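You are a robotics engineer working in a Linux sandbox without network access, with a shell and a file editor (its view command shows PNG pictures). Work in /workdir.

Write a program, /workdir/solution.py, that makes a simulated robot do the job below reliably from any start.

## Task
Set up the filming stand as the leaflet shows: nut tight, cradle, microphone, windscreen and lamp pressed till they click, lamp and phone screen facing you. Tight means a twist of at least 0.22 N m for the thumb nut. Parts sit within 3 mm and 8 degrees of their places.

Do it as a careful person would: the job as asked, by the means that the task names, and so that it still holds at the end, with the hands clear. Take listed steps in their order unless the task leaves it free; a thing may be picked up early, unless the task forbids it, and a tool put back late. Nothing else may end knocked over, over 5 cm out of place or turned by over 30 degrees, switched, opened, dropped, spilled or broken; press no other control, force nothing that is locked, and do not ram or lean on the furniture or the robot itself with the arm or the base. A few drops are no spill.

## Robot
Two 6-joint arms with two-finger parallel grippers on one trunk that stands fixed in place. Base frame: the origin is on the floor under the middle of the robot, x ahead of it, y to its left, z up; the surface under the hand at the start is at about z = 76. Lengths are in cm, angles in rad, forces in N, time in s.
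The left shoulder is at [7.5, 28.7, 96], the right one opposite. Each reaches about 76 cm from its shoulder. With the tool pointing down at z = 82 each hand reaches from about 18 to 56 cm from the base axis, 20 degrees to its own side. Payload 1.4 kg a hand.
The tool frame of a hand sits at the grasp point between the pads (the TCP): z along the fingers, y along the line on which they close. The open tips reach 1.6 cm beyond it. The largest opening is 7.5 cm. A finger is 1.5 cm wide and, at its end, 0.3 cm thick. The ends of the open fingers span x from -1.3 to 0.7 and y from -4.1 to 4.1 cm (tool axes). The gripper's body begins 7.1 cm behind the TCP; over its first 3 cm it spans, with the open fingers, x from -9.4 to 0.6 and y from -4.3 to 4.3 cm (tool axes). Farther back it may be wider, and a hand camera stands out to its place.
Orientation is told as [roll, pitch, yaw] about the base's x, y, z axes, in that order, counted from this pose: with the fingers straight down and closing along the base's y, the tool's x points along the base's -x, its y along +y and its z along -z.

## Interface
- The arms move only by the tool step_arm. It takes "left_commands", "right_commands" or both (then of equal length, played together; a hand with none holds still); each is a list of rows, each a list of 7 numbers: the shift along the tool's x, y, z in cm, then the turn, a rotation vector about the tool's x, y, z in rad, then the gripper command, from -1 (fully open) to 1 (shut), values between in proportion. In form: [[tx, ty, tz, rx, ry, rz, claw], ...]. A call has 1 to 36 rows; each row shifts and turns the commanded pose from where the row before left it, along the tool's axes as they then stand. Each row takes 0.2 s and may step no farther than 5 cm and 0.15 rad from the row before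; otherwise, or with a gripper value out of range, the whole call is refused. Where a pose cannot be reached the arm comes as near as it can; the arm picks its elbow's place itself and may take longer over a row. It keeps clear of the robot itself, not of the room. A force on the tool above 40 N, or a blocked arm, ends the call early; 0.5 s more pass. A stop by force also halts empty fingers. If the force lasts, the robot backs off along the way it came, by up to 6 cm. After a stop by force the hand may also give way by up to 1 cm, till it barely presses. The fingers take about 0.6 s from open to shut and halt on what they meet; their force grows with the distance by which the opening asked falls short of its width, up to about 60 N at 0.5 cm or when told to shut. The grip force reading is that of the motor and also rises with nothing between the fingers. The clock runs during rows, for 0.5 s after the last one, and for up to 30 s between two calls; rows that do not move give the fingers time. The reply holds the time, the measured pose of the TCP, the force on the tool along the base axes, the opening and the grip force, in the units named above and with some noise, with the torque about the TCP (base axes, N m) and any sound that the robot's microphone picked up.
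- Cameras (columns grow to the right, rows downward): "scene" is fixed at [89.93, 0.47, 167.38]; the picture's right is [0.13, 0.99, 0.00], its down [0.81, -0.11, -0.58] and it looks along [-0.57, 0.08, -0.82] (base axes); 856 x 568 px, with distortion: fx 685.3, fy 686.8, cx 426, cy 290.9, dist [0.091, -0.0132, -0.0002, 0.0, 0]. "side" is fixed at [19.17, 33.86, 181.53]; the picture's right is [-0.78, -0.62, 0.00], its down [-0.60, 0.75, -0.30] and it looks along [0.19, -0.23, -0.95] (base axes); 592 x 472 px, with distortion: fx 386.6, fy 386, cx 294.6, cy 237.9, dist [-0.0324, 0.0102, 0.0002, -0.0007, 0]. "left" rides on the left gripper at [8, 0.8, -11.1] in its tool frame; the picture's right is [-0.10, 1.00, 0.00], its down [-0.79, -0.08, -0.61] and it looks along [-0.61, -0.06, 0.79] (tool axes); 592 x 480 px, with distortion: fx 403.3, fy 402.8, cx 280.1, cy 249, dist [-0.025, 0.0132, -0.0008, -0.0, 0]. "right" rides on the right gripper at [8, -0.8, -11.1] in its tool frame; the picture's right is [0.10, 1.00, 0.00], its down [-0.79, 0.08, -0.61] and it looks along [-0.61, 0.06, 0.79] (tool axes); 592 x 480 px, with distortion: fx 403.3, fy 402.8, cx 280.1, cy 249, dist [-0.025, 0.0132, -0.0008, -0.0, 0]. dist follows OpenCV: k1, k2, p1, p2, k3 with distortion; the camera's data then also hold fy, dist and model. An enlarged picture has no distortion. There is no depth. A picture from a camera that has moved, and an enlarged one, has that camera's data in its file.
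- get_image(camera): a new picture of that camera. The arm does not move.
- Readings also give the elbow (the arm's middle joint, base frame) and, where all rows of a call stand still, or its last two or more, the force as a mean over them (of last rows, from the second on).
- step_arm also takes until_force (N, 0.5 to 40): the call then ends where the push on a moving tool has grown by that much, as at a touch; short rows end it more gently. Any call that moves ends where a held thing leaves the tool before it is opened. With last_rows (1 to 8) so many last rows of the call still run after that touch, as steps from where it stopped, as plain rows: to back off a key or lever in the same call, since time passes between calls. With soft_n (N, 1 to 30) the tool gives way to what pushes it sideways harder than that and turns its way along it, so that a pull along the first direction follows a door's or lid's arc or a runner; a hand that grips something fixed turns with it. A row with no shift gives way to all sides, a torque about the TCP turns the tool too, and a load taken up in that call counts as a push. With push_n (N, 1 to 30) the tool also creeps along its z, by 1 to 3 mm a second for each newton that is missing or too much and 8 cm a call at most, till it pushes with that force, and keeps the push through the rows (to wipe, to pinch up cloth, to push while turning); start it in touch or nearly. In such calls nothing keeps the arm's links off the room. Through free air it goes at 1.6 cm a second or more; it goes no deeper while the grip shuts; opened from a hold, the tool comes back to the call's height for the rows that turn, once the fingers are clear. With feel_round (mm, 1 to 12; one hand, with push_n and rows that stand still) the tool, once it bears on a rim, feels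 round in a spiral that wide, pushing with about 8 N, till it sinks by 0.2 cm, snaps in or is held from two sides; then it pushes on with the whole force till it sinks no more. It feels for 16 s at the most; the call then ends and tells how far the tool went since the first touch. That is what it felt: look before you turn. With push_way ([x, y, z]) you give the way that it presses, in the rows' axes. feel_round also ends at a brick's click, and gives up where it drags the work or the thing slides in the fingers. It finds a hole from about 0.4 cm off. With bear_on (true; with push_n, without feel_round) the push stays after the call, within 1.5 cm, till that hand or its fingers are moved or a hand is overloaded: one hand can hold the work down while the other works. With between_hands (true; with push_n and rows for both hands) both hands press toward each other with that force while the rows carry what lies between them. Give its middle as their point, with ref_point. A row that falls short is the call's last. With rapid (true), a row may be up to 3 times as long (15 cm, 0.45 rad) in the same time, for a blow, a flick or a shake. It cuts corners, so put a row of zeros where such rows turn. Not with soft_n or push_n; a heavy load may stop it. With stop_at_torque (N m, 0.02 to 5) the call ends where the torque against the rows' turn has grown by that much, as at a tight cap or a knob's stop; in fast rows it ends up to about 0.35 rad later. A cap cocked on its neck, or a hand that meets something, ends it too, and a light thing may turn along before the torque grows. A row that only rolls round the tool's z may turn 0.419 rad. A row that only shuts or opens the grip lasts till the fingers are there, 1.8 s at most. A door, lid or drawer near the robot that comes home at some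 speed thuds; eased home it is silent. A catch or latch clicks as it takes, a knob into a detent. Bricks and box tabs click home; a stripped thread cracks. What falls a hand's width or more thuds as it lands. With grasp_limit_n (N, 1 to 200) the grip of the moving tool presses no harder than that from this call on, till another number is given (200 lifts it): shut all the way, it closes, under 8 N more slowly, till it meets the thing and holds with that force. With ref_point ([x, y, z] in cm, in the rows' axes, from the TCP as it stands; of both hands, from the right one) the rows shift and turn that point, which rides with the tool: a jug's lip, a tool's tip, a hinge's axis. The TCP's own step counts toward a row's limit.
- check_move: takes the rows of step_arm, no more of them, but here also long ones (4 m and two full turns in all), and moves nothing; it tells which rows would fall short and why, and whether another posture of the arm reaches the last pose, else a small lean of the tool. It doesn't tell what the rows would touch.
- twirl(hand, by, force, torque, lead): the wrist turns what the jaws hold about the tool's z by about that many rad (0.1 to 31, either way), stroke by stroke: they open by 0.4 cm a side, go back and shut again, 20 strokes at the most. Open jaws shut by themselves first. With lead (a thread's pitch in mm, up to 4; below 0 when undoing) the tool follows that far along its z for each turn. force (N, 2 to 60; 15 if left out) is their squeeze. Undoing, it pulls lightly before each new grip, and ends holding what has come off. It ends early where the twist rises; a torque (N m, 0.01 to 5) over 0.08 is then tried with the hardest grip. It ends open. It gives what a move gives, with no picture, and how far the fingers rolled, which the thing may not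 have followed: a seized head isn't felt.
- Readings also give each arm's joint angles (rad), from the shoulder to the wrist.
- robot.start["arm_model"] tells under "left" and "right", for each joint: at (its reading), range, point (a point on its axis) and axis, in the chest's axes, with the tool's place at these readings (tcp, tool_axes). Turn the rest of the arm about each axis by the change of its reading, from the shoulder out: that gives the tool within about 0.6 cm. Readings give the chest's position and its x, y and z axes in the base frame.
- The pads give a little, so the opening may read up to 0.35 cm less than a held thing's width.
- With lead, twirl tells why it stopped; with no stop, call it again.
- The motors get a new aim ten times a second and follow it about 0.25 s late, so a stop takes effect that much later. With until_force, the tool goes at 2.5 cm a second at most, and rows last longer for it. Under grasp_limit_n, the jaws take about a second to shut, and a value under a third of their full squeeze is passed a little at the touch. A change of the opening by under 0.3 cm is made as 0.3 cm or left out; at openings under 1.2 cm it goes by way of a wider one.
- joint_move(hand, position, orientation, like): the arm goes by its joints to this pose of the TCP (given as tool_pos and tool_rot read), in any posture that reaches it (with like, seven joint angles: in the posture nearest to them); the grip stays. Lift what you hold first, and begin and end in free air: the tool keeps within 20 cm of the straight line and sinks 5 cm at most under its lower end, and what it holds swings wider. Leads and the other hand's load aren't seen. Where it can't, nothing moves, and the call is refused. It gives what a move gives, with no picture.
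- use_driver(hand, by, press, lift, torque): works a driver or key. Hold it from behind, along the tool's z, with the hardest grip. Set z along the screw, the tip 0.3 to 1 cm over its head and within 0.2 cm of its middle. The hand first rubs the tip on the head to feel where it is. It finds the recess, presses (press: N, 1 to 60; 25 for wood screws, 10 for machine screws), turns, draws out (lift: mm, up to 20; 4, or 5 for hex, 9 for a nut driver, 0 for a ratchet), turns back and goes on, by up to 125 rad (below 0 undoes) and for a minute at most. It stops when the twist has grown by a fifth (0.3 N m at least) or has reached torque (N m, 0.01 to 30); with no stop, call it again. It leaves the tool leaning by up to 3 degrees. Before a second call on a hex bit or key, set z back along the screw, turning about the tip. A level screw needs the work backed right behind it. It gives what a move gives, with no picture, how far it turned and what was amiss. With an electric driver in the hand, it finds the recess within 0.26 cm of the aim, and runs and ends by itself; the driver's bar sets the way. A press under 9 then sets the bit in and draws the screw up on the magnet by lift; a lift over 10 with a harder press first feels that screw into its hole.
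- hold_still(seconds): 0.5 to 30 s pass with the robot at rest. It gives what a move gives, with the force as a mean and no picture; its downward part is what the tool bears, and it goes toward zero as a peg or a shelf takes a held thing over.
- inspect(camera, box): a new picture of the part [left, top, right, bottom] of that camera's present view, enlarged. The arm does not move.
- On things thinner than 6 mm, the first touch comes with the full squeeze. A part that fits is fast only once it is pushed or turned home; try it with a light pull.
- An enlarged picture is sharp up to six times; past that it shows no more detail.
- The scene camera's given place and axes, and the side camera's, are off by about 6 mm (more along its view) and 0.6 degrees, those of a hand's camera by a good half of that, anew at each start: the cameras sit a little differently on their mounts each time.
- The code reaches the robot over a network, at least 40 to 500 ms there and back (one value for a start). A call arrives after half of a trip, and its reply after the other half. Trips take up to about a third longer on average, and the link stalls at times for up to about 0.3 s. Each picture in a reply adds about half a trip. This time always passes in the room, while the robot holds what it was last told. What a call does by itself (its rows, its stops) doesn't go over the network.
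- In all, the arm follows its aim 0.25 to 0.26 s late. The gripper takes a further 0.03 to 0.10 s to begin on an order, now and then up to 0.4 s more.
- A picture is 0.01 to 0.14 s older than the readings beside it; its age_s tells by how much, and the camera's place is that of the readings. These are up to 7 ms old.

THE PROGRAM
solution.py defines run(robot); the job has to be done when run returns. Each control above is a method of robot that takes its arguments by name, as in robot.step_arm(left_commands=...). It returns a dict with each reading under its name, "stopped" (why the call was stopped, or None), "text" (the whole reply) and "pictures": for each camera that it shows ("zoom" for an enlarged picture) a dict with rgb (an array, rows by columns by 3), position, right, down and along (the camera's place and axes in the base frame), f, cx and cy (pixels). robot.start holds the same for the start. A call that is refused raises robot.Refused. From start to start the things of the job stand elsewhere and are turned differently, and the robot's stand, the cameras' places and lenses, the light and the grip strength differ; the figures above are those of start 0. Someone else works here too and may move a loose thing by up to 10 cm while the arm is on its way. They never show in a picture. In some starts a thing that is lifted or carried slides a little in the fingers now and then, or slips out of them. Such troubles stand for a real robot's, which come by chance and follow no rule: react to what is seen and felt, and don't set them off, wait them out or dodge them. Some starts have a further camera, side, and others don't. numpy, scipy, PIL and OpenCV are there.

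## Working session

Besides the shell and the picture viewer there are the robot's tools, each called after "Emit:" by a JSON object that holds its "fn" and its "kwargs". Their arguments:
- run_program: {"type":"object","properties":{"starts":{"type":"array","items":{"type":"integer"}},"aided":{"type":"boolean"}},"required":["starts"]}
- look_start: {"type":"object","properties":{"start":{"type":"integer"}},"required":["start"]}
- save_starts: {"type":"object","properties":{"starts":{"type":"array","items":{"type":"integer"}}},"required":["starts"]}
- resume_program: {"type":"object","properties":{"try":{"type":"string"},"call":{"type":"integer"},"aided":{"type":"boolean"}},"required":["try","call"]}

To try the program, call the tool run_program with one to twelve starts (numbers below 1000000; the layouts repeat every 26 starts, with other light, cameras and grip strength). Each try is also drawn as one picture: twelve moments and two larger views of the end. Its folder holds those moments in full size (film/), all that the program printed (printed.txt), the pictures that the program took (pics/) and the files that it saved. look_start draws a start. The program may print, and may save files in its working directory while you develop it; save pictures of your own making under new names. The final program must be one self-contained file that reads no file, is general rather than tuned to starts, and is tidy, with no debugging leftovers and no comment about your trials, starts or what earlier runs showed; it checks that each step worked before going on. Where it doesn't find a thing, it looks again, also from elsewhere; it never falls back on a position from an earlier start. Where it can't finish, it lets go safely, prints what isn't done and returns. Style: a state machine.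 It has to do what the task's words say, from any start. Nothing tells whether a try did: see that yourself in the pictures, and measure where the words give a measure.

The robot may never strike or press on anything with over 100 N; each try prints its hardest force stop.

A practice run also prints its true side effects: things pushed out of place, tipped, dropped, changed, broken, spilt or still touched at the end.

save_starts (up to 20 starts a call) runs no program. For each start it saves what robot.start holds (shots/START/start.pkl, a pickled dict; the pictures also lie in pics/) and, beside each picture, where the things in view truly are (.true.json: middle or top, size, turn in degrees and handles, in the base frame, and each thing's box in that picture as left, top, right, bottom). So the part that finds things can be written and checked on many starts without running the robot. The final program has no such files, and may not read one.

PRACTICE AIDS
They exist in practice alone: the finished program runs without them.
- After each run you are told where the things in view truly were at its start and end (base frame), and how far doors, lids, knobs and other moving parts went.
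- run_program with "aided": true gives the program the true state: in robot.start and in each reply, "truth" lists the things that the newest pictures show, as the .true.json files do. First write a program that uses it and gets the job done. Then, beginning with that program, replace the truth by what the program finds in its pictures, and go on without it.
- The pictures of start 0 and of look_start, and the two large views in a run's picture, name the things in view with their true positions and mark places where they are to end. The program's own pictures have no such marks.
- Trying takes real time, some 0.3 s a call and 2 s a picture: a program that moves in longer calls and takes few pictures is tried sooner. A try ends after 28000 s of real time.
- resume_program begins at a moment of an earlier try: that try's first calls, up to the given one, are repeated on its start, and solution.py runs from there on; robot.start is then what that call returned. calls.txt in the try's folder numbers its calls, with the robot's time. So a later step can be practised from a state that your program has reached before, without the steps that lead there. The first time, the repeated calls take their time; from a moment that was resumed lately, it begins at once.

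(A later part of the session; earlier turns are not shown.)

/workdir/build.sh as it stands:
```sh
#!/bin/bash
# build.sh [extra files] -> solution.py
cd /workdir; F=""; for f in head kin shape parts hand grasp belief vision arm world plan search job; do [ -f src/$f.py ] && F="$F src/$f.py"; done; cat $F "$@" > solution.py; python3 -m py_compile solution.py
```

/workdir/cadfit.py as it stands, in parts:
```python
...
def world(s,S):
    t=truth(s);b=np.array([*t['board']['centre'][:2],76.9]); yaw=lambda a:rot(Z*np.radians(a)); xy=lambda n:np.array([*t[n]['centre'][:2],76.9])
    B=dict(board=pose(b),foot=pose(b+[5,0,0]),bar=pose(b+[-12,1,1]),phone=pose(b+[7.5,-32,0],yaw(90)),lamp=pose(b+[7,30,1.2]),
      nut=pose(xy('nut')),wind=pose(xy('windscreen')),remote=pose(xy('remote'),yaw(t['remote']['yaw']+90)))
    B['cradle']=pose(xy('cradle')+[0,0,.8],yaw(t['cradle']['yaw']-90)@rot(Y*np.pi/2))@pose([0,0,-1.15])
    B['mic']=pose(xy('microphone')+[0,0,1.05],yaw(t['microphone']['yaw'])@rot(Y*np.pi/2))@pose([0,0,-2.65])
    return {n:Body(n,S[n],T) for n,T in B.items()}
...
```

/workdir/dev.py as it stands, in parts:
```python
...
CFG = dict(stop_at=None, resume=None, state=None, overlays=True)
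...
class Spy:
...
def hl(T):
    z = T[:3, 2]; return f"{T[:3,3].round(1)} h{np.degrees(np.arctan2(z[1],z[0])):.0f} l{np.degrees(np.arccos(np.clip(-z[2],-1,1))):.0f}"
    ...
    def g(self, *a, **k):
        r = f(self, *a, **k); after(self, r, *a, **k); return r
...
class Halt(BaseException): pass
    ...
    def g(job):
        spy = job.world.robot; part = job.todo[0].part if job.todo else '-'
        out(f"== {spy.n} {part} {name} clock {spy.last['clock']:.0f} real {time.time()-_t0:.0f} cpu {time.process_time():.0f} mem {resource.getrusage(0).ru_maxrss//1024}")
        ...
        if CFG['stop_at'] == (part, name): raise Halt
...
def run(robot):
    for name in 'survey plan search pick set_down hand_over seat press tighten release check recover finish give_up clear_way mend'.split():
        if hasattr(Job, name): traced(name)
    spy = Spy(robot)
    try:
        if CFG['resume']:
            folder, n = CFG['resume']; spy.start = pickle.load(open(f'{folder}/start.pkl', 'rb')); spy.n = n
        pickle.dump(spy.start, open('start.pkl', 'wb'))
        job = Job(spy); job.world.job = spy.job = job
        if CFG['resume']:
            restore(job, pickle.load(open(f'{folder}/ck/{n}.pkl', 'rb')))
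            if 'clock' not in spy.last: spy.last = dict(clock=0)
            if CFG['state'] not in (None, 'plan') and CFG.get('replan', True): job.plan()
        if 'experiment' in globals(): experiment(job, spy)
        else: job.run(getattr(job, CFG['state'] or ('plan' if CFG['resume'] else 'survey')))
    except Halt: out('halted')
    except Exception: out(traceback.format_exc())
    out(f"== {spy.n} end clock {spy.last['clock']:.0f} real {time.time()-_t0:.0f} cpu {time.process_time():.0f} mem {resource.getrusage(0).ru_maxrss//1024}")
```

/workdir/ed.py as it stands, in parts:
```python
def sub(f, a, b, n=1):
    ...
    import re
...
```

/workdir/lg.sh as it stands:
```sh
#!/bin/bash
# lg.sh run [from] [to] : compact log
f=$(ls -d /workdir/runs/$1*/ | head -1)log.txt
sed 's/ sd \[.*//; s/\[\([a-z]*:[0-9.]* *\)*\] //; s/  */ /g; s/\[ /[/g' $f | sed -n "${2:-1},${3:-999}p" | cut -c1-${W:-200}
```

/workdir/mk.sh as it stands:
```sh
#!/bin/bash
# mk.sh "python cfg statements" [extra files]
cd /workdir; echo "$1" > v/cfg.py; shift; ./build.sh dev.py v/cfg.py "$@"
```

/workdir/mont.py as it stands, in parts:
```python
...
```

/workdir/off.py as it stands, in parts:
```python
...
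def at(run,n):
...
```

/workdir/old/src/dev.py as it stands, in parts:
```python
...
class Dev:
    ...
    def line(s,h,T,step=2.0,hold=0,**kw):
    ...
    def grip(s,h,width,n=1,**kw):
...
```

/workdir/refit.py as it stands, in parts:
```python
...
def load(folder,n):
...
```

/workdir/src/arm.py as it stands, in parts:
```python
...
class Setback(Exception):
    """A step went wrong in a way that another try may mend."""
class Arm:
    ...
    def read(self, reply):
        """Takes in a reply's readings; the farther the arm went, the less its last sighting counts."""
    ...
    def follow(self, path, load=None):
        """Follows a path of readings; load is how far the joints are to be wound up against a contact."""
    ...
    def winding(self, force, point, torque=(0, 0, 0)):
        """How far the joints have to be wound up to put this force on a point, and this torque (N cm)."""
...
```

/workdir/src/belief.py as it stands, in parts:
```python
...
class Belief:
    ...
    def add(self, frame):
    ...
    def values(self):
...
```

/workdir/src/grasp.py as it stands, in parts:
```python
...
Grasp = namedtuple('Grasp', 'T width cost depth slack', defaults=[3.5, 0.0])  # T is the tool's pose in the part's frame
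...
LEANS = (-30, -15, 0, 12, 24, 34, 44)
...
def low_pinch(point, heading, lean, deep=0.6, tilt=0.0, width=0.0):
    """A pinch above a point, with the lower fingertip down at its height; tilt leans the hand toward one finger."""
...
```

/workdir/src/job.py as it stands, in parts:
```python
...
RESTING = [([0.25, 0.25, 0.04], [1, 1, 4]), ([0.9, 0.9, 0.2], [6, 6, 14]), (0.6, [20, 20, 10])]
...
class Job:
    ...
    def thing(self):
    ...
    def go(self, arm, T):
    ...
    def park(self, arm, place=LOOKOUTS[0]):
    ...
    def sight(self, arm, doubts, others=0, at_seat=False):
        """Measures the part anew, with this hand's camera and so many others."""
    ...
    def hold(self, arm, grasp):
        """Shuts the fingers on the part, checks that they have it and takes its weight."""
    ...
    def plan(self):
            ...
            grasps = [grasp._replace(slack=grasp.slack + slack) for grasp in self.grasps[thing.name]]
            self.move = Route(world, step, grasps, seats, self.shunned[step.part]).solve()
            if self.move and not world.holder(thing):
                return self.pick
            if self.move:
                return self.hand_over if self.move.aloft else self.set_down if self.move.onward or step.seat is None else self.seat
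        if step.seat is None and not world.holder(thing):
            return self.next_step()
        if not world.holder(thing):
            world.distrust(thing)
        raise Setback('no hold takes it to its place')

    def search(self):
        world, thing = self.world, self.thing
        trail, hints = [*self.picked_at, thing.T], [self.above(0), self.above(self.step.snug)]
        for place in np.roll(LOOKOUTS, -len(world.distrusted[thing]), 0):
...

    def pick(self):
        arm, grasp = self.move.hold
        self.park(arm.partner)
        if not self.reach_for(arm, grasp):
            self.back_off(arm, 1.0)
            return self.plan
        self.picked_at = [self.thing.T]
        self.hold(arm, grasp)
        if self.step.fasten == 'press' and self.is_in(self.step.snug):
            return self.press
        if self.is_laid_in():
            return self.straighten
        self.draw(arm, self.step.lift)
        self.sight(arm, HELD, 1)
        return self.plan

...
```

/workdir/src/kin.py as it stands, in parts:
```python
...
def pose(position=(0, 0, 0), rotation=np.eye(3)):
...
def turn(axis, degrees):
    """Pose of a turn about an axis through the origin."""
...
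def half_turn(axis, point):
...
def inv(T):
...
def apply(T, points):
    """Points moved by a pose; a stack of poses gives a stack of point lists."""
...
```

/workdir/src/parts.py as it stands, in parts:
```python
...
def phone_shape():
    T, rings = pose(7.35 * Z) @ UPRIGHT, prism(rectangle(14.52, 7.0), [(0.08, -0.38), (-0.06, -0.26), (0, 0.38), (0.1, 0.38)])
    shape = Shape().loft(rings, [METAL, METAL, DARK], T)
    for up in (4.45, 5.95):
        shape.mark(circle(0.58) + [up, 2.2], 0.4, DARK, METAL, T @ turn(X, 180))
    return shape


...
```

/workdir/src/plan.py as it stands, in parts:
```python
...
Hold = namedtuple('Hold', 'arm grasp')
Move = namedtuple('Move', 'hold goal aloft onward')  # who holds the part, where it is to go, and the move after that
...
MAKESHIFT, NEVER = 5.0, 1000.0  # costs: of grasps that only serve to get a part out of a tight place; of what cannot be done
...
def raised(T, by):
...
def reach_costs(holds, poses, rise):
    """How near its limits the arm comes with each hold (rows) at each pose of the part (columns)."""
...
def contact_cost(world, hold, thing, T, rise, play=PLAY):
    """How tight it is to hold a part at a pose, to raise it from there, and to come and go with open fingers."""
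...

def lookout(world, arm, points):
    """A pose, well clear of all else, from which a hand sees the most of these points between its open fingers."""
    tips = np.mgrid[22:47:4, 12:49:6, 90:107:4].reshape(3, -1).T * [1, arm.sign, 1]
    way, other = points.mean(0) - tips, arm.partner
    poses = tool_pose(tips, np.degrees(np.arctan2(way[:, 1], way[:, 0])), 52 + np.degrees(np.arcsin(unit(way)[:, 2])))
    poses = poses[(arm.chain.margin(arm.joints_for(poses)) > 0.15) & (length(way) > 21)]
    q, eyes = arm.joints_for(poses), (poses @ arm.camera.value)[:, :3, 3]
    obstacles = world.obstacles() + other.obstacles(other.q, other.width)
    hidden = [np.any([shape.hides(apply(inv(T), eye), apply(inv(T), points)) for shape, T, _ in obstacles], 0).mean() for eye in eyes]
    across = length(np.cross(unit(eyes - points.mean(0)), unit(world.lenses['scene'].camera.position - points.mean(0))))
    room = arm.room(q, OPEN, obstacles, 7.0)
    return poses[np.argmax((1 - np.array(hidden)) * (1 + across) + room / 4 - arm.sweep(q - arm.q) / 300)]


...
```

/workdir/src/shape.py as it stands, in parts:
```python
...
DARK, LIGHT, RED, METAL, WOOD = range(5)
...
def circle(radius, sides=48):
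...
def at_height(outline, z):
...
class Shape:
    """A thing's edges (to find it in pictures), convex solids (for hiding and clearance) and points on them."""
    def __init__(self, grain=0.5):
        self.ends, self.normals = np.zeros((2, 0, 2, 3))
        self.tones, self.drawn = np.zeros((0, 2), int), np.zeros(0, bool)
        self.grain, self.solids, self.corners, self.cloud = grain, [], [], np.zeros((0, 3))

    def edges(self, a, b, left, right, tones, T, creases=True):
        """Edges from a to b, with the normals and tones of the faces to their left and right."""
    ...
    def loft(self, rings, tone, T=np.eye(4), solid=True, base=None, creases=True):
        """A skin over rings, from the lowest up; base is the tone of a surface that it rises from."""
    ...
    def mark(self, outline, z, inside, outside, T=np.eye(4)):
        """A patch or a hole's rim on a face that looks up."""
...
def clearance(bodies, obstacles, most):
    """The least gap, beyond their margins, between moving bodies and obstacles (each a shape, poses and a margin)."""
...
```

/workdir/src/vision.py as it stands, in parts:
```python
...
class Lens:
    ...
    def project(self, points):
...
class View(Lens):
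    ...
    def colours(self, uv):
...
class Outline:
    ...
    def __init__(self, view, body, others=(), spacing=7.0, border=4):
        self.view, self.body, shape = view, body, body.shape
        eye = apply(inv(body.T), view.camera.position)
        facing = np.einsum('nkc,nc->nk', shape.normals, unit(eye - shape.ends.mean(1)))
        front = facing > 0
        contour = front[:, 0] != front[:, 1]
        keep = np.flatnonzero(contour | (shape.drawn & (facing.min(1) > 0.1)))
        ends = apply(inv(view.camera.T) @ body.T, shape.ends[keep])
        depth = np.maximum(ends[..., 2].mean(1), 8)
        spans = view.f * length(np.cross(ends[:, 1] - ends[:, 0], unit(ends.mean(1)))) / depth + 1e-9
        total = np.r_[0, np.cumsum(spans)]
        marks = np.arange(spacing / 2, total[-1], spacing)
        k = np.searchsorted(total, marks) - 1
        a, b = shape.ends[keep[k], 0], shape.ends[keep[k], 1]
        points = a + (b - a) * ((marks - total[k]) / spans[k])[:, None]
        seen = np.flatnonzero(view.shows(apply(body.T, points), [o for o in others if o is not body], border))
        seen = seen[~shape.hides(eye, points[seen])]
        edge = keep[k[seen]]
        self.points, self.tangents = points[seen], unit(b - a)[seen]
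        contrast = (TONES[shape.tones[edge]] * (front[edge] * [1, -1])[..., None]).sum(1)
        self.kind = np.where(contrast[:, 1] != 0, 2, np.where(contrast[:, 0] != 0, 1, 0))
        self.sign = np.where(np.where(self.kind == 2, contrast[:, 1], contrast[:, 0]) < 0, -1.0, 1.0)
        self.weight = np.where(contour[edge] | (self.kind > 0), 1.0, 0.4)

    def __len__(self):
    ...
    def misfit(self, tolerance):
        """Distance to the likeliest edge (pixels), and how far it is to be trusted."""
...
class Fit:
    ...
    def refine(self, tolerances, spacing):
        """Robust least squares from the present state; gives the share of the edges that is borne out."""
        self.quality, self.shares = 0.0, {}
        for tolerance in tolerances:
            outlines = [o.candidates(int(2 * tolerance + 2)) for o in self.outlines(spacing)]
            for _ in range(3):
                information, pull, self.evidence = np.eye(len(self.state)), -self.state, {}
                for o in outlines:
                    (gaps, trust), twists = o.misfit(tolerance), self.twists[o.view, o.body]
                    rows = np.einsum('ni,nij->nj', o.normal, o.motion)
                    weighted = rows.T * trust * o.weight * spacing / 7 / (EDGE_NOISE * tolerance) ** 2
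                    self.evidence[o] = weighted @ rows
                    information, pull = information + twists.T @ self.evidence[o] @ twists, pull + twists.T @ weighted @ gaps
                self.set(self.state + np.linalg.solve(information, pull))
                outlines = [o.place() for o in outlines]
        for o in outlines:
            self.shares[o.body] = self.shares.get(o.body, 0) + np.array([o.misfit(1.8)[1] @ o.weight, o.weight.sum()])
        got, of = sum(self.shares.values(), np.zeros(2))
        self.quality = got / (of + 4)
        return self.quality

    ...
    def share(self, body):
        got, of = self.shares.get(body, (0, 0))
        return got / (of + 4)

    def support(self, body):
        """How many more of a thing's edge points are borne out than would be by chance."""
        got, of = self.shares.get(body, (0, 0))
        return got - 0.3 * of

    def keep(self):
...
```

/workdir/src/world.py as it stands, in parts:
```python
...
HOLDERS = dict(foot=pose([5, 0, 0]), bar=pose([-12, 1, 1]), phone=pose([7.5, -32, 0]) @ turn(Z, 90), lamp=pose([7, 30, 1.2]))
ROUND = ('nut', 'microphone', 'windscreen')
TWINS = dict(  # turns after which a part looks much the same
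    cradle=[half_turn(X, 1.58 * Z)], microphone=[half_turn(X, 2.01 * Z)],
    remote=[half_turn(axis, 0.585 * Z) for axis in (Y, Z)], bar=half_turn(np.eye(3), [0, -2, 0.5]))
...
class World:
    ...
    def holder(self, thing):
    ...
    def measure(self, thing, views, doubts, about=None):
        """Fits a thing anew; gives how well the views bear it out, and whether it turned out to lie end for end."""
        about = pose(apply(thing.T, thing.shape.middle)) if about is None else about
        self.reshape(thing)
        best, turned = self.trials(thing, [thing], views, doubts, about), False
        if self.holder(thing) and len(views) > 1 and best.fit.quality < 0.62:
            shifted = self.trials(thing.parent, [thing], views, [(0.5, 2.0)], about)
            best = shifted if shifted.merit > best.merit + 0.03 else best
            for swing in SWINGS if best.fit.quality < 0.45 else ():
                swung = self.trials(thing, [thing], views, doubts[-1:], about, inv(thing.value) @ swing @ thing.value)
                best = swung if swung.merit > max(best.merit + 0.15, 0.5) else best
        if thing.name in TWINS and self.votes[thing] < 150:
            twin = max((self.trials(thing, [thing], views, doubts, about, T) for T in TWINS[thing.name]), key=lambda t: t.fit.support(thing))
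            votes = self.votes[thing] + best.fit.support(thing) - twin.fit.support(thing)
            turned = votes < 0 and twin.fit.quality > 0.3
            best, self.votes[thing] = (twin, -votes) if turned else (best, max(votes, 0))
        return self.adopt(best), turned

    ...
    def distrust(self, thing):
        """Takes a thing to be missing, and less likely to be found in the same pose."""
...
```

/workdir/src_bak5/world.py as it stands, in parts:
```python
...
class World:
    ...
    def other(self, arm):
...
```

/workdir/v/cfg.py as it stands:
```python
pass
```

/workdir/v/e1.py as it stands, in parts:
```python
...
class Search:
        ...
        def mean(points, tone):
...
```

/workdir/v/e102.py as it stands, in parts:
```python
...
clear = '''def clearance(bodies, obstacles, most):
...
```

```bash
cd /workdir; cat > v/e106.py <<'E'
exec(open('ed.py').read())
sub('plan', '''def lookout(world, arm, points):''', '''def roomiest_drag(world, thing):
    """A hold with the shut fingertips on top of a flat part, and a pose nearby at which the part has more room round it."""
    shape, obstacles, shifts = thing.shape, world.obstacles([thing]), at_height(circle(4.0, 12), 0)
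    cloud, taken = apply(thing.T, shape.cloud), np.vstack([apply(T, other.cloud) for other, T, _ in obstacles])
    gaps = cKDTree(taken[taken[:, 2] > cloud[:, 2].min() + 0.5, :2]).query((cloud + shifts[:, None])[..., :2])[0]
    blocked = clearance([(shape, pose(shifts + 0.4 * Z) @ thing.T, 0.0)], obstacles, 0.0) < -0.1
    goal = pose(shifts[np.argmax(np.minimum(gaps, 2.5).mean(1) - 0.08 * shifts[:, 0] - 3 * blocked)]) @ thing.T
    along, holds = np.diag(shape.half)[shape.half.argmax()], []
    for share, heading, lean in itertools.product((0, -0.7, 0.7), range(-90, 91, 15), LEANS[2:]):
        T = low_pinch([*apply(thing.T, shape.middle + share * along)[:2], cloud[:, 2].max()], heading, lean)
        holds += [Hold(arm, Grasp(inv(thing.T) @ T, 0.0, abs(share))) for arm in world.arms.values()]
    costs = reach_costs(holds, np.array([thing.T, goal]), 3.0).sum(1) + [hold.grasp.cost for hold in holds]
    for k in np.argsort(costs)[:(costs < NEVER).sum()]:
        if all(contact_cost(world, holds[k], thing, T, 3.0, 0.0) < NEVER for T in (thing.T, goal)):
            return Move(holds[k], goal, False, None)


def lookout(world, arm, points):''')
sub('world', "ROUND = ('nut', 'microphone', 'windscreen')", "ROUND, FLAT = ('nut', 'microphone', 'windscreen'), ('bar', 'cradle', 'phone')")
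sub('job', '''        if not world.holder(thing):
            world.distrust(thing)
        raise Setback('no hold takes it to its place')
''', '''        if not world.holder(thing):
            self.move = roomiest_drag(world, thing) if thing.name in FLAT and world.distrusted[thing] else None
            if self.move:
                return self.drag
            world.distrust(thing)
        raise Setback('no hold takes it to its place')
''')
sub('job', '''    def pick(self):
''', '''    def drag(self):
        """Draws a part that lies where no hold can take it out of there; it is then looked for anew."""
        (arm, touch), thing = self.move.hold, self.thing
        self.park(arm.partner)
        arm.grip(0, 20)
        self.go(arm, raised(thing.T @ touch.T, 3.0))
        self.sight(arm, RESTING, 1)
        arm.follow(arm.line(thing.T @ touch.T, 0.4))
        arm.follow([arm.q, *arm.line(self.move.goal @ touch.T, 0.4)], arm.winding(-6 * Z, arm.hand.position))
        arm.follow(arm.line(raised(arm.hand.T, 3.0)), 0)
        self.world.missing.add(thing)
        return self.plan

    def pick(self):
''')
E
python3 v/e106.py; sed -i "s/'survey plan search pick /'survey plan search drag straighten pick /" dev.py
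./mk.sh "CFG.update(resume=('/workdir/runs/037_start69',596), state='plan', stop_at=('lamp','pick'))"; cat > t31.py <<'E'
exec(open('off.py').read())
job=at('040_start69',606); W=job.world; t=job.thing; W.missing.clear()
m=roomiest_drag(W,t); print(m.hold.arm.side,hl(t.T@m.hold.grasp.T),hl(m.goal@m.hold.grasp.T))
E
python3 t31.py
```

```text
right [ 67.2 -15.3  78. ] h0 l44 [ 69.2 -18.8  78. ] h0 l44
```

Emit:
{"fn": "resume_program", "kwargs": {"try": "037_start69", "call": 596}}

```text
start 69: the program ran to its end; ended at 1505 s after 144 calls; force stops 0; side effects: none; picture: runs/042_start69/film.png
truly, at the start (base frame, cm): shutter remote middle [43.0, -27.3, 77.5], turned -1.0 degrees; cross bar middle [35.0, 9.0, 78.4], turned -90.0 degrees; pink phone middle [54.5, -22.0, 84.2], turned 0.0 degrees; thumb nut middle [55.4, -3.6, 77.6], turned -69.0 degrees; phone cradle middle [36.5, -11.3, 77.7], turned -163.0 degrees; microphone middle [49.8, 25.3, 77.9], turned -19.0 degrees; foam windscreen middle [44.5, 37.8, 78.9], turned 47.0 degrees; small ring lamp middle [54.0, 40.0, 87.6], turned -90.0 degrees; filming stand work board middle [47.0, 10.0, 78.0], turned -90.0 degrees; filming stand foot middle [52.0, 10.0, 82.6], turned -90.0 degrees
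truly, at the end (base frame, cm): shutter remote middle [49.2, 10.0, 78.9], turned -91.0 degrees; cross bar middle [54.8, 8.0, 83.4], turned -92.0 degrees; pink phone middle [54.5, -3.5, 91.9], turned 88.0 degrees; thumb nut middle [54.8, 10.0, 84.6], turned -50.0 degrees; phone cradle middle [54.4, -3.5, 85.1], turned 88.0 degrees; microphone middle [55.1, 20.4, 86.6], turned 180.0 degrees; foam windscreen middle [55.1, 20.4, 90.0], turned 105.0 degrees; small ring lamp middle [54.0, 40.0, 87.6], turned -90.0 degrees; filming stand foot middle [52.0, 10.0, 82.6], turned -90.0 degrees; filming stand work board middle [47.0, 10.0, 78.0], turned -90.0 degrees; leaflet middle [77.3, 10.4, 89.3], turned -90.0 degrees
phone: no hold takes it to its place
```

```bash
cd /workdir; W=230 ./lg.sh 042 1 90 | grep -v "settle"
```

```text
== 596 phone plan clock 1158 real 1 cpu 1 mem 89
== 596 phone search clock 1158 real 1 cpu 1 mem 89
 closer phone [(0.37, [73.0, -17.0, 76.0]), (0.29, [73.0, -17.0, 77.0]), (0.28, [73.0, -17.0, 77.0]), (0.27, [78.0, -42.0, 81.0])] -> 0.68
 find pho 0.68 [72.8 -17.2 76. ] up[-1. -0. -0.]
== 606 phone plan clock 1167 real 26 cpu 11 mem 426
 route cost 1001.0
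 route cost 1001.0
 route cost 1001.0
 !! SETBACK no hold takes it to its place
== 606 phone recover clock 1167 real 35 cpu 20 mem 426
== 606 phone plan clock 1167 real 35 cpu 20 mem 426
== 606 phone search clock 1167 real 35 cpu 20 mem 426
 closer phone [(0.45, [73.0, -17.0, 76.0]), (0.4, [73.0, -17.0, 76.0]), (0.32, [73.0, -17.0, 77.0]), (0.32, [71.0, -12.0, 77.0])] -> 0.73
 find pho 0.73 [72.8 -17.1 76. ] up[-1. 0. 0.]
== 617 phone plan clock 1200 real 70 cpu 30 mem 453
 route cost 1001.0
 route cost 1001.0
 route cost 1001.0
== 617 phone drag clock 1200 real 79 cpu 39 mem 453
 619 grip right 0.0 20 -> 0.0 0.1
 622 see phone 0.58 togrip [-20.8 3.8 -23.9]mm [-0.5 1. -0.3]
 624 push rows 10 F [-6.1 0.3 7.7] M [0.04 -0.02 -0.01] w 0.0 off [253. -155.1 -80.5]
 625 push rows 4 F [-1.1 1. -1.2] M [0.02 -0.05 0.01] w 0.0 off [253. -155.1 -80.5]
== 625 phone plan clock 1246 real 109 cpu 40 mem 453
== 625 phone search clock 1246 real 109 cpu 40 mem 453
 closer phone [(0.46, [74.0, -18.0, 76.0]), (0.44, [74.0, -18.0, 76.0]), (0.38, [74.0, -18.0, 77.0]), (0.34, [74.0, -18.0, 77.0])] -> 0.73
 find pho 0.73 [73.8 -17.7 76. ] up[-1. 0. 0.]
== 636 phone plan clock 1260 real 139 cpu 51 mem 453
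 route cost 1001.0
 route cost 1001.0
 route R7.2[-1.3 -0. 13. ] [68.6 -15.8 77.4] h-21 l43 > [38.2 -13.5 96.7] h77 l52 ^ L0.8[0. 1.8 2.7] [41.7 -3.5 96.9] h-68 l86 > [39.8 -0.1 106.2] h-41 l67 ^ R0.8[-0. -1.9 10. ] [40.3 -8.1 107.9] h53 l55 > [54.9 -5.8 94.2] h88 l70
== 636 phone pick clock 1260 real 148 cpu 60 mem 453
 641 see phone 0.66 togrip [-14.6 4.8 -67. ]mm [-0.9 -0.1 -0.3]
 643 see phone 0.73 togrip [1.2 0.9 -23.8]mm [0.1 0.3 0.1]
 650 see phone 0.79 togrip [-2.6 1.4 -2.4]mm [0.1 -0.2 -0.1]
 652 grip right 0.0 40 -> 7.07 34.0
 653 push rows 3 F [2.1 0.8 2.2] M [0.19 0.16 0.08] w 7.07 off [268.3 -156.7 -79.1]
 656 see phone 0.70 inhand 
== 656 phone plan clock 1313 real 190 cpu 63 mem 453
 route R7.2[-1.3 0. 13.1] [69.1 -15.8 82.6] h-21 l45 > [38.3 -13.6 96.7] h77 l52 ^ L0.8[0. 1.8 2.7] [41.7 -3.5 96.9] h-68 l86 > [39.8 -0.1 106.2] h-41 l67 ^ R0.8[-0. -1.9 10. ] [40.3 -8.1 107.9] h53 l55 > [54.9 -5.8 94.2] h88 l70 
== 656 phone hand_over clock 1313 real 192 cpu 65 mem 453
 662 see phone 0.70 inhand [9.4 1.8 9.7]mm [0.6 -3.6 -9.5]
== 663 phone plan clock 1342 real 226 cpu 67 mem 453
 route R7.2[-1.5 -0.3 12.3] [38.1 -13.5 96.3] h78 l52 > [36.8 -12.4 98.9] h87 l54 ^ L0.8[0. 1.8 2.7] [40.2 -3.1 97.6] h-72 l76 > [39.8 -0.1 106.2] h-41 l67 ^ R0.8[-0. -1.9 10. ] [40.3 -8.1 107.9] h53 l55 > [54.9 -5.8 94.2] h88 l70
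== 663 phone hand_over clock 1342 real 228 cpu 69 mem 453
 669 see phone 0.81 inhand [-7.1 -3.1 -1.3]mm [-0.8 2.6 6.8]
== 670 phone plan clock 1364 real 255 cpu 70 mem 453
 route R7.2[-1.3 -0.1 12.4] [37. -12.3 99. ] h88 l54 > [37. -12.5 98.7] h94 l52 ^ L0.8[0. 1.8 2.7] [40.2 -3.1 97.6] h-72 l76 > [39.8 -0.1 106.2] h-41 l67 ^ R0.8[-0. -1.9 10. ] [40.3 -8.1 107.9] h53 l55 > [54.9 -5.8 94.2] h88 l70 c
== 670 phone hand_over clock 1364 real 257 cpu 73 mem 453
 676 see phone 0.78 inhand [-0.8 -0. -0.3]mm [-0. 0.2 0.8]
 678 see phone 0.61 inhand [0.3 1.1 0.6]mm [0.3 -0.3 1.7]
 680 see phone 0.58 inhand [-0.9 0.2 -0.1]mm [0.1 0.4 0.4]
 684 grip left 0.0 40 -> 0.8 40.9
 685 push rows 3 F [-0.6 -0.6 0.8] M [0.24 0.22 0.11] w 7.07 off [-159.6 32.5 146.6]
 686 push rows 3 F [-0.3 1.1 -2.5] M [-0.16 -0.25 -0.19] w 0.8 off [-160. 32. 147.5]
 690 see phone 0.80 inhand [-38.7 -2.1 143.7]mm [114.7 123.7 12.9]
== 690 phone plan clock 1402 real 309 cpu 76 mem 453
 route L0.8[0.1 2.1 2.6] [40.5 -3. 97.9] h-72 l76 > [39.9 0. 106. ] h-39 l67 ^ R0.8[-0. -1.9 10. ] [40.3 -8.1 107.9] h53 l55 > [54.9 -5.8 94.2] h88 l70 cost 9.1
== 690 phone hand_over clock 1402 real 311 cpu 78 mem 453
 696 see phone 0.63 inhand [0.5 2.1 -1.2]mm [-1.4 1.6 3.8]
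== 697 phone plan clock 1424 real 342 cpu 79 mem 453
 route L0.8[0. 1.8 2.7] [39.8 -0. 106.4] h-40 l66 > [39.7 -0.2 106.2] h-41 l67 ^ R0.8[-0. -1.9 10. ] [40.3 -8.1 107.9] h53 l55 > [54.9 -5.8 94.3] h88 l70 cost 9.1
== 697 phone hand_over clock 1424 real 344 cpu 81 mem 453
 703 see phone 0.54 inhand [0.9 0.2 0.6]mm [-1. -0.5 -0.2]
 705 see phone 0.65 inhand [0. 0. 0.1]mm [0.1 0. -0.2]
 708 see phone 0.81 inhand [0.1 -0. -0. ]mm [0. 0. 0.6]
 709 grip right 0.0 40 -> 0.8 43.1
 710 push rows 3 F [0.6 -0.4 -1.6] M [-0.09 -0.01 0.05] w 0.8 off [-179.8 50.5 234. ]
 711 push rows 3 F [0.5 -0.9 -0.7] M [-0.01 -0.03 -0.08] w 0.8 off [-179.4 50.8 233.2]
 715 see phone 0.70 inhand [-0.8 118.2 30.4]mm [81.6 -0.1 0.6]
== 715 phone plan clock 1459 real 397 cpu 86 mem 453
 route R0.8[-0. -1.8 10. ] [40.2 -8.1 107.9] h54 l55 > [54.9 -5.7 94.2] h88 l70 cost 1.4
== 715 phone seat clock 1459 real 397 cpu 86 mem 453
 723 see phone 0.75 inhand [0.6 0.5 -1.8]mm [1.6 -0.2 0.1] toseat [2.5 -0.3 54.8]mm [-0.1 -0.5 -0.2]
 729 see phone 0.65 inhand [0.1 0. 0.2]mm [-0.2 -0. -0.1] toseat [1.1 -1.8 25.4]mm [-0.3 0.1 -0.6]
 732 push rows 7 F [0.3 0.2 -0.6] M [-0.06 0.05 0.02] w 0.8 off [0.7 -0. 13.6]
 733 push rows 6 F [0.2 -0.3 0.5] M [-0.01 0.07 0.02] w 0.8 off [0.2 0.6 1.7]
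 734 push rows 20 F [2.7 -1.8 1.1] M [-0.06 0.01 0.03] w 0.8 off [0.6 -1.7 -0.4]
```

```bash
cd /workdir; ls runs/042_start69/ov | tail -22 | tr '\n' ' '; python3 mont.py v/m.png 4 0.75 runs/042_start69/ov/{0641,0656,0696,0729}*
```

```text
0676_left.jpg 0676_side.jpg 0678_left.jpg 0680_left.jpg 0690_left.jpg 0690_side.jpg 0696_right.jpg 0696_scene.jpg 0703_left.jpg 0703_right.jpg 0705_right.jpg 0708_right.jpg 0715_left.jpg 0715_right.jpg 0723_left.jpg 0723_right.jpg 0723_scene.jpg 0729_left.jpg 0729_right.jpg 0729_scene.jpg 0736_right.jpg 0740_right.jpg 
```

View /workdir/v/m.png

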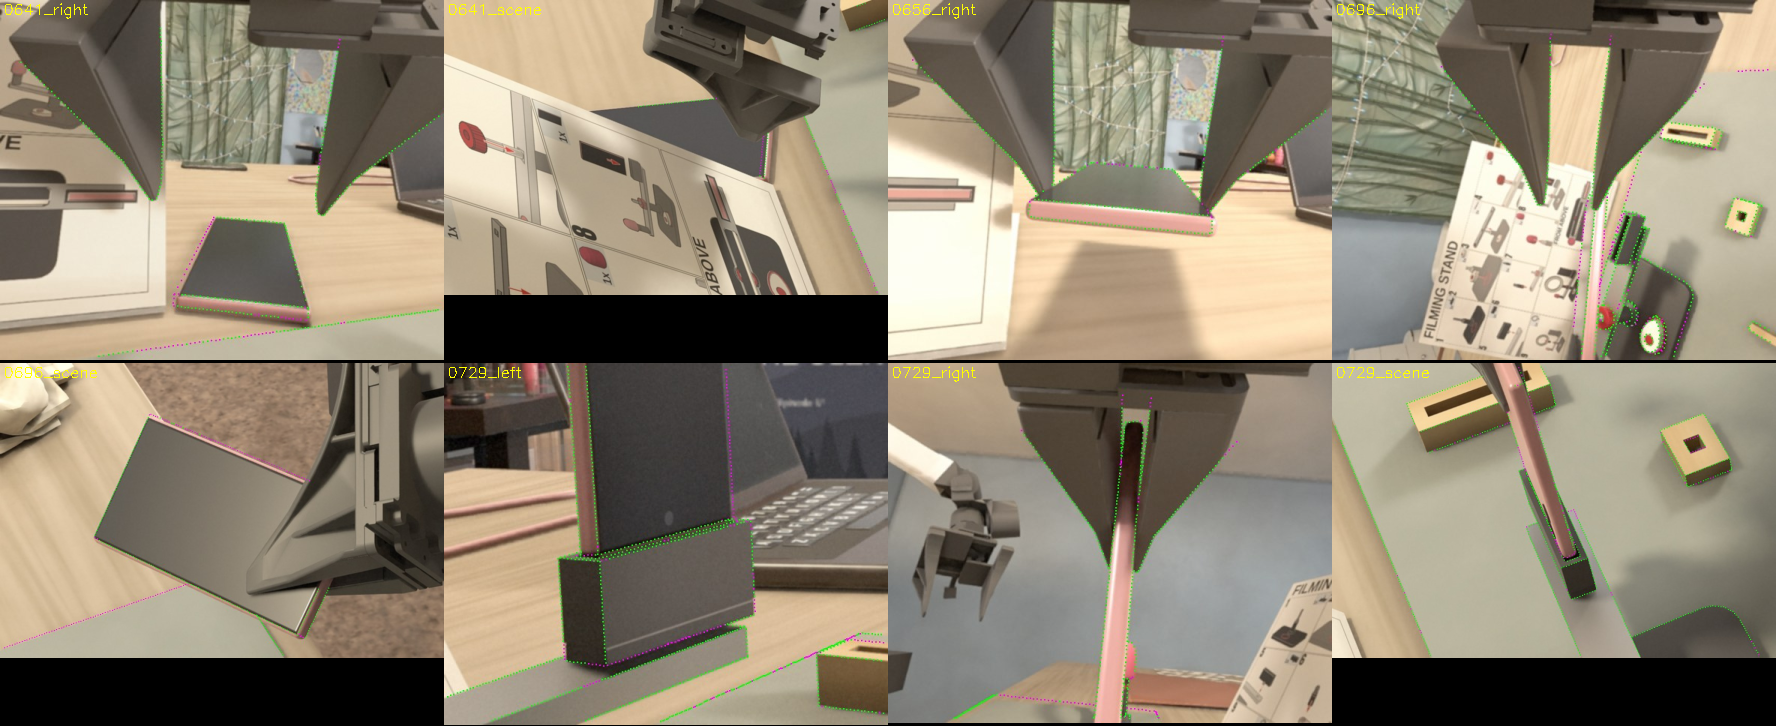

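```bash
cd /workdir; cat > t33.py <<'E'
exec(open('off.py').read())
out=lambda *a:None; CFG['overlays']=False
ims=[]
for folder,n in (('runs/042_start69',729),('runs/042_start69',723),('runs/037_start76',450),('runs/041_start79',484)):
    job,arm,a,kw=load(folder,n); W=job.world; t=W.things['phone']; job.move=Move(Hold(arm,Grasp(pose(),0,0)),None,0,None)
    got=[]; m=W.measure; W.measure=lambda th,views,*a: (got.extend(views),m(th,views,*a))[1]
    job.sight(arm,*a,**kw)
    for v in got:
        if apply(inv(t.T),v.camera.position)[0]>-3: continue
        z0=0 if '042' in folder else 12.7
        zz,yy=np.mgrid[z0:z0+2:0.01,-1:1:0.01]; uv=v.project(apply(t.T,np.stack([-0.38+0*yy,yy,zz],-1)))[0]
        c=v.colours(uv); g=c.mean(2); core=g[30:170,50:150]; k=(core>(np.median(core)+core.max())/2); 
        print(folder,v.camera.name,np.median(core),core.max(),zz[30:170,50:150][k].mean(),yy[30:170,50:150][k].mean(),np.sqrt(k.sum()/np.pi)*0.01)
E
python3 t33.py
```

```text
runs/042_start69 left 30.763973 51.93156 0.6512997903563941 -0.018357791754018138 0.213424798729905
runs/042_start69 left 34.019722 55.79123 0.6489275956284153 0.031188524590163958 0.21587164551489146
runs/037_start76 right 35.519524 67.287506 14.009703703703702 -0.05016161616161613 0.21741439257393452
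runs/041_start79 right 21.59146 23.88475 13.60180625630676 -0.03825428859737636 0.1776077411624101
```

```bash
cd /workdir; cat > v/e107.py <<'E'
exec(open('ed.py').read())
sub('parts', "    shape = Shape().loft(rings, [METAL, METAL, DARK], T)\n", "    shape = Shape().loft(rings, [METAL, METAL, DARK], T).mark(circle(0.215) + [6.68, 0], 0.4, METAL, DARK, T)\n")
sub('world', "microphone=[half_turn(X, 2.01 * Z)],", "microphone=[half_turn(X, 2.01 * Z)], phone=[half_turn(X, 7.35 * Z)],")
E
python3 v/e107.py; ./mk.sh pass; cat > t34.py <<'E'
exec(open('off.py').read())
out=lambda *a:None; CFG['overlays']=False
for folder in sys.argv[1:]:
    row=[]
    for l in open(folder+'/log.txt'):
        if 'see phone' not in l or not os.path.exists(f'{folder}/sights/{l.split()[0]}.pkl'): continue
        n=l.split()[0]
        job,arm,a,kw=load(folder,n); W=job.world; t=W.things['phone']; job.move=Move(Hold(arm,Grasp(pose(),0,0)),None,0,None)
        W.votes[t]=100
        try: job.sight(arm,*a,**kw)
        except Exception as e: pass
        row.append(f'{n}:{W.votes[t]-100:.0f}')
    print(folder,*row)
E
OPENBLAS_NUM_THREADS=1 python3 t34.py runs/042_start69 runs/034_start{0,7} > v/o1.txt 2>&1 & OPENBLAS_NUM_THREADS=1 python3 t34.py runs/034_start{10,18} runs/041_start7{8,9} > v/o2.txt 2>&1; wait; cat v/o1.txt v/o2.txt
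```

```text
runs/042_start69 622:-8 641:-3 643:-1 650:-3 656:-3 662:-23 669:18 676:4 678:-1 680:-0 690:1 696:24 703:8 705:-1 708:-0 715:-2 723:-1 729:-27 736:-0 740:-0
runs/034_start0 263:6 265:3 271:0 300:5 303:3 308:-1 316:1 319:29 326:21 330:12 335:0 339:2
runs/034_start7 196:-1 199:0 202:-3 229:-1 232:0 235:-1 241:0 247:22 250:2 253:2 263:5 267:15 272:3 275:-1 278:-1 288:4 293:1 299:9 305:-1 314:16 320:0 324:-0
runs/034_start10 354:17 357:0 360:1 388:13 390:1 393:0 401:23 407:15 409:1 412:1 419:4 423:35 428:2 431:-0 434:15 443:0 451:2 457:3 466:14 472:2 478:6 487:5 493:2 500:-0 504:-0
runs/034_start18 200:18 202:3 207:-0 216:31 223:23 229:0 238:-1 247:121 351:2 358:3 365:1 367:-0 369:-0 377:0 383:4 386:-0 388:-1 398:18 406:25 412:3 420:0 424:-0
runs/041_start78 426:4 431:-8 434:-1 437:-1 445:11 452:-0 457:4 466:-3 470:1
runs/041_start79 443:12 446:6 451:0 457:3 464:4 470:5 480:2 484:-21
```

```bash
cd /workdir; cat > v/e108.py <<'E'
exec(open('ed.py').read())
sub('parts', "    shape = Shape().loft(rings, [METAL, METAL, DARK], T).mark(circle(0.215) + [6.68, 0], 0.4, METAL, DARK, T)\n", 
 "    shape = Shape().loft(rings, [METAL, METAL, DARK], T)\n    shape.plain = len(shape.ends)\n")
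sub('parts', '''DARK, METAL, T @ turn(X, 180))
    return shape
''', '''DARK, METAL, T @ turn(X, 180))
    return shape.mark(circle(0.215) + [6.68, 0], 0.4, METAL, DARK, T)
''')
sub('shape', '''        self.grain, self.solids, self.corners, self.cloud = grain, [], [], np.zeros((0, 3))
''', '''        self.grain, self.solids, self.corners, self.cloud = grain, [], [], np.zeros((0, 3))
        self.plain = 0  # so many of the first edges do not tell which way round it is
''')
sub('vision', '''        self.weight = np.where(contour[edge] | (self.kind > 0), 1.0, 0.4)
''', '''        self.weight, self.telling = np.where(contour[edge] | (self.kind > 0), 1.0, 0.4), edge >= shape.plain
''')
sub('vision', '''            self.shares[o.body] = self.shares.get(o.body, 0) + np.array([o.misfit(1.8)[1] @ o.weight, o.weight.sum()])
        got, of = sum(self.shares.values(), np.zeros(2))
''', '''            trust = o.misfit(1.8)[1]
            self.shares[o.body] = self.shares.get(o.body, 0) + np.array([trust, np.ones(len(o)), (trust - 0.3) * o.telling]) @ o.weight
        got, of, _ = sum(self.shares.values(), np.zeros(3))
''')
sub('vision', '''        got, of = self.shares.get(body, (0, 0))
        return got / (of + 4)
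''', '''        got, of, _ = self.shares.get(body, (0, 0, 0))
        return got / (of + 4)
''')
sub('vision', '''        """How many more of a thing's edge points are borne out than would be by chance."""
        got, of = self.shares.get(body, (0, 0))
        return got - 0.3 * of
''', '''        """How many more of a thing's telling edge points are borne out than would be by chance."""
        return self.shares.get(body, (0, 0, 0))[2]
''')
E
python3 v/e108.py; ./mk.sh pass; sed -i 's/-100:.0f/-100:.1f/' t34.py
OPENBLAS_NUM_THREADS=1 python3 t34.py runs/042_start69 runs/034_start{0,7} > v/o1.txt 2>&1 & OPENBLAS_NUM_THREADS=1 python3 t34.py runs/034_start{10,18} runs/041_start7{8,9} > v/o2.txt 2>&1; wait; cat v/o1.txt v/o2.txt
```

```text
runs/042_start69 622:-2.5 641:-0.7 643:-1.4 650:-2.0 656:-1.6 662:-3.5 669:1.0 676:2.0 678:0.0 680:0.0 690:-1.6 696:-2.1 703:0.0 705:0.0 708:0.0 715:0.0 723:-1.5 729:-2.4 736:0.0 740:0.0
runs/034_start0 263:7.3 265:3.8 271:0.0 300:8.7 303:3.0 308:0.0 316:1.3 319:31.4 326:21.5 330:27.3 335:0.0 339:1.8
runs/034_start7 196:-0.5 199:0.0 202:0.0 229:-0.4 232:0.0 235:0.0 241:1.6 247:3.9 250:2.1 253:2.3 263:1.6 267:29.1 272:1.8 275:0.0 278:0.0 288:1.8 293:1.8 299:8.0 305:0.0 314:10.5 320:0.0 324:0.0
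runs/034_start10 354:19.9 357:0.0 360:0.0 388:13.6 390:0.0 393:0.0 401:24.1 407:0.0 409:1.5 412:2.6 419:3.8 423:4.7 428:1.5 431:0.0 434:0.0 443:0.0 451:3.1 457:3.6 466:2.0 472:2.1 478:3.6 487:3.3 493:3.0 500:0.0 504:0.0
runs/034_start18 200:19.9 202:2.1 207:0.0 216:18.9 223:22.7 229:14.5 238:11.0 247:19.6 351:-0.4 358:2.4 365:1.9 367:0.0 369:0.0 377:-0.2 383:2.4 386:0.0 388:0.0 398:16.8 406:23.3 412:24.0 420:0.0 424:0.0
runs/041_start78 426:11.1 431:1.2 434:0.3 437:0.0 445:9.7 452:3.9 457:3.8 466:0.0 470:1.2
runs/041_start79 443:11.3 446:2.1 451:0.0 457:2.4 464:3.4 470:2.6 480:0.0 484:0.0
```

```bash
cd /workdir; sed -i 's/turned = votes < 0 and/turned = votes < -1 and/; s/(best, max(votes, 0))/(best, max(votes, -1))/' src/world.py; ./mk.sh "CFG.update(resume=('/workdir/runs/037_start69',596), state='plan')"
```

```text
(no output)
```

Emit:
{"fn": "resume_program", "kwargs": {"try": "037_start69", "call": 596}}

```text
start 69: the program ran to its end; ended at 1526 s after 165 calls; force stops 0; side effects: none; picture: runs/043_start69/film.png
truly, at the start (base frame, cm): shutter remote middle [43.0, -27.3, 77.5], turned -1.0 degrees; cross bar middle [35.0, 9.0, 78.4], turned -90.0 degrees; pink phone middle [54.5, -22.0, 84.2], turned 0.0 degrees; thumb nut middle [55.4, -3.6, 77.6], turned -69.0 degrees; phone cradle middle [36.5, -11.3, 77.7], turned -163.0 degrees; microphone middle [49.8, 25.3, 77.9], turned -19.0 degrees; foam windscreen middle [44.5, 37.8, 78.9], turned 47.0 degrees; small ring lamp middle [54.0, 40.0, 87.6], turned -90.0 degrees; filming stand work board middle [47.0, 10.0, 78.0], turned -90.0 degrees; filming stand foot middle [52.0, 10.0, 82.6], turned -90.0 degrees
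truly, at the end (base frame, cm): shutter remote middle [49.2, 10.0, 78.9], turned -91.0 degrees; cross bar middle [54.8, 8.0, 83.4], turned -92.0 degrees; pink phone middle [54.1, -3.6, 91.9], turned -91.0 degrees; thumb nut middle [54.8, 10.0, 84.6], turned -50.0 degrees; phone cradle middle [54.3, -3.5, 85.1], turned 89.0 degrees; microphone middle [55.2, 20.4, 86.6], turned 180.0 degrees; foam windscreen middle [55.2, 20.4, 90.0], turned 105.0 degrees; small ring lamp middle [54.8, 10.0, 95.7], turned -89.0 degrees; dragon t-shirt middle [45.4, -65.4, 80.1], its own corners (two of the hem, then the upper outer ends) [[31.9, -61.0, 76.2], [45.5, -63.6, 76.1], [36.9, -73.0, 76.3], [38.5, -57.6, 76.1]], the middle of its top edge [59.4, -66.3, 76.9], 13% lying open
phone: no hold takes it to its place
phone: it lies the other way round
The stand is set up.
```

```bash
cd /workdir; W=130 ./lg.sh 043 | grep "==\|!!\|see phone\|>>" | grep -v " plan "
```

```text
== 596 phone search clock 1158 real 1 cpu 1 mem 89
 !! SETBACK no hold takes it to its place
== 606 phone recover clock 1167 real 35 cpu 20 mem 417
== 606 phone search clock 1167 real 35 cpu 20 mem 417
== 617 phone drag clock 1200 real 79 cpu 39 mem 449
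 622 see phone 0.63 TURNED v3 togrip [-100.6 -37.9 56.2]mm [126. -0.9 127.8]
 !! SETBACK it lies the other way round
== 622 phone recover clock 1238 real 102 cpu 41 mem 449
== 622 phone drag clock 1238 real 111 cpu 50 mem 449
 626 see phone 0.64 v6 togrip [-16.6 -1.4 -18.6]mm [-0. 0.5 -0. ]
== 629 phone search clock 1261 real 130 cpu 52 mem 449
== 640 phone pick clock 1275 real 167 cpu 70 mem 449
 645 see phone 0.66 v1 togrip [-10.9 2.7 -65.8]mm [-0.2 0.7 -1. ]
 647 see phone 0.73 v2 togrip [-1.2 0.8 -24.1]mm [-0.1 0.3 0. ]
 652 see phone 0.71 v4 togrip [-0.2 -1.2 0.5]mm [-0.4 -0.2 0.1]
 657 see phone 0.71 v5 inhand 
== 657 phone hand_over clock 1325 real 208 cpu 76 mem 449
 663 see phone 0.67 v7 inhand [-1.9 -0.8 -0.3]mm [-0.1 4.5 0.4]
 665 see phone 0.69 v7 inhand [0.1 -0.2 -0. ]mm [0.1 0.1 -0.9]
== 666 phone hand_over clock 1356 real 248 cpu 81 mem 449
 672 see phone 0.70 v8 inhand [-0.2 0.4 0.5]mm [-0. 0. 0.5]
 674 see phone 0.68 v8 inhand [0.1 -0.1 -0. ]mm [0.1 0.2 -0.5]
 676 see phone 0.64 v8 inhand [0. 0.3 -0.1]mm [0.3 -0.2 0.9]
 684 see phone 0.69 v9 inhand [101.9 0.3 -28.4]mm [-54.5 -53.7 78.5]
== 684 phone seat clock 1388 real 295 cpu 86 mem 449
 692 see phone 0.68 v11 inhand [-0.6 2.1 -6.2]mm [0.7 0.6 -0.4] toseat [-1.5 1.3 29.8]mm [1. 0.3 -0.8]
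 698 see phone 0.70 v12 inhand [0.4 1.7 -0.6]mm [0.3 -0.2 -0.1] toseat [-1.1 3.6 25.7]mm [0.9 0.2 0.1]
 704 see phone 0.61 v12 inhand [0.5 -0.5 -0.1]mm [-0.2 -0.3 -0.2] toseat [0.6 1.7 0.4]mm [-0.3 -0. 0.2]
== 704 phone release clock 1424 real 371 cpu 91 mem 449
 708 see phone 0.77 v12 toseat [0. 0. 0.1]mm [-0.5 -1.4 1. ]
== 708 lamp pick clock 1431 real 388 cpu 93 mem 449
== 724 lamp seat clock 1465 real 427 cpu 98 mem 449
== 744 lamp press clock 1496 real 489 cpu 106 mem 449
 >> 749 heard: snap
== 750 lamp release clock 1507 real 513 cpu 106 mem 449
== 755 - check clock 1512 real 521 cpu 107 mem 449
 761 see phone 0.72 v12 [left:0.67 right:0.73 scene:0.72 side:0.67]
== 761 end clock 1524 real 538 cpu 112 mem 449
```

```bash
cd /workdir; ./mk.sh pass; rm -rf runs/0[0-2]*/raw runs/0[0-2]*/sights
```

```text
(no output)
```

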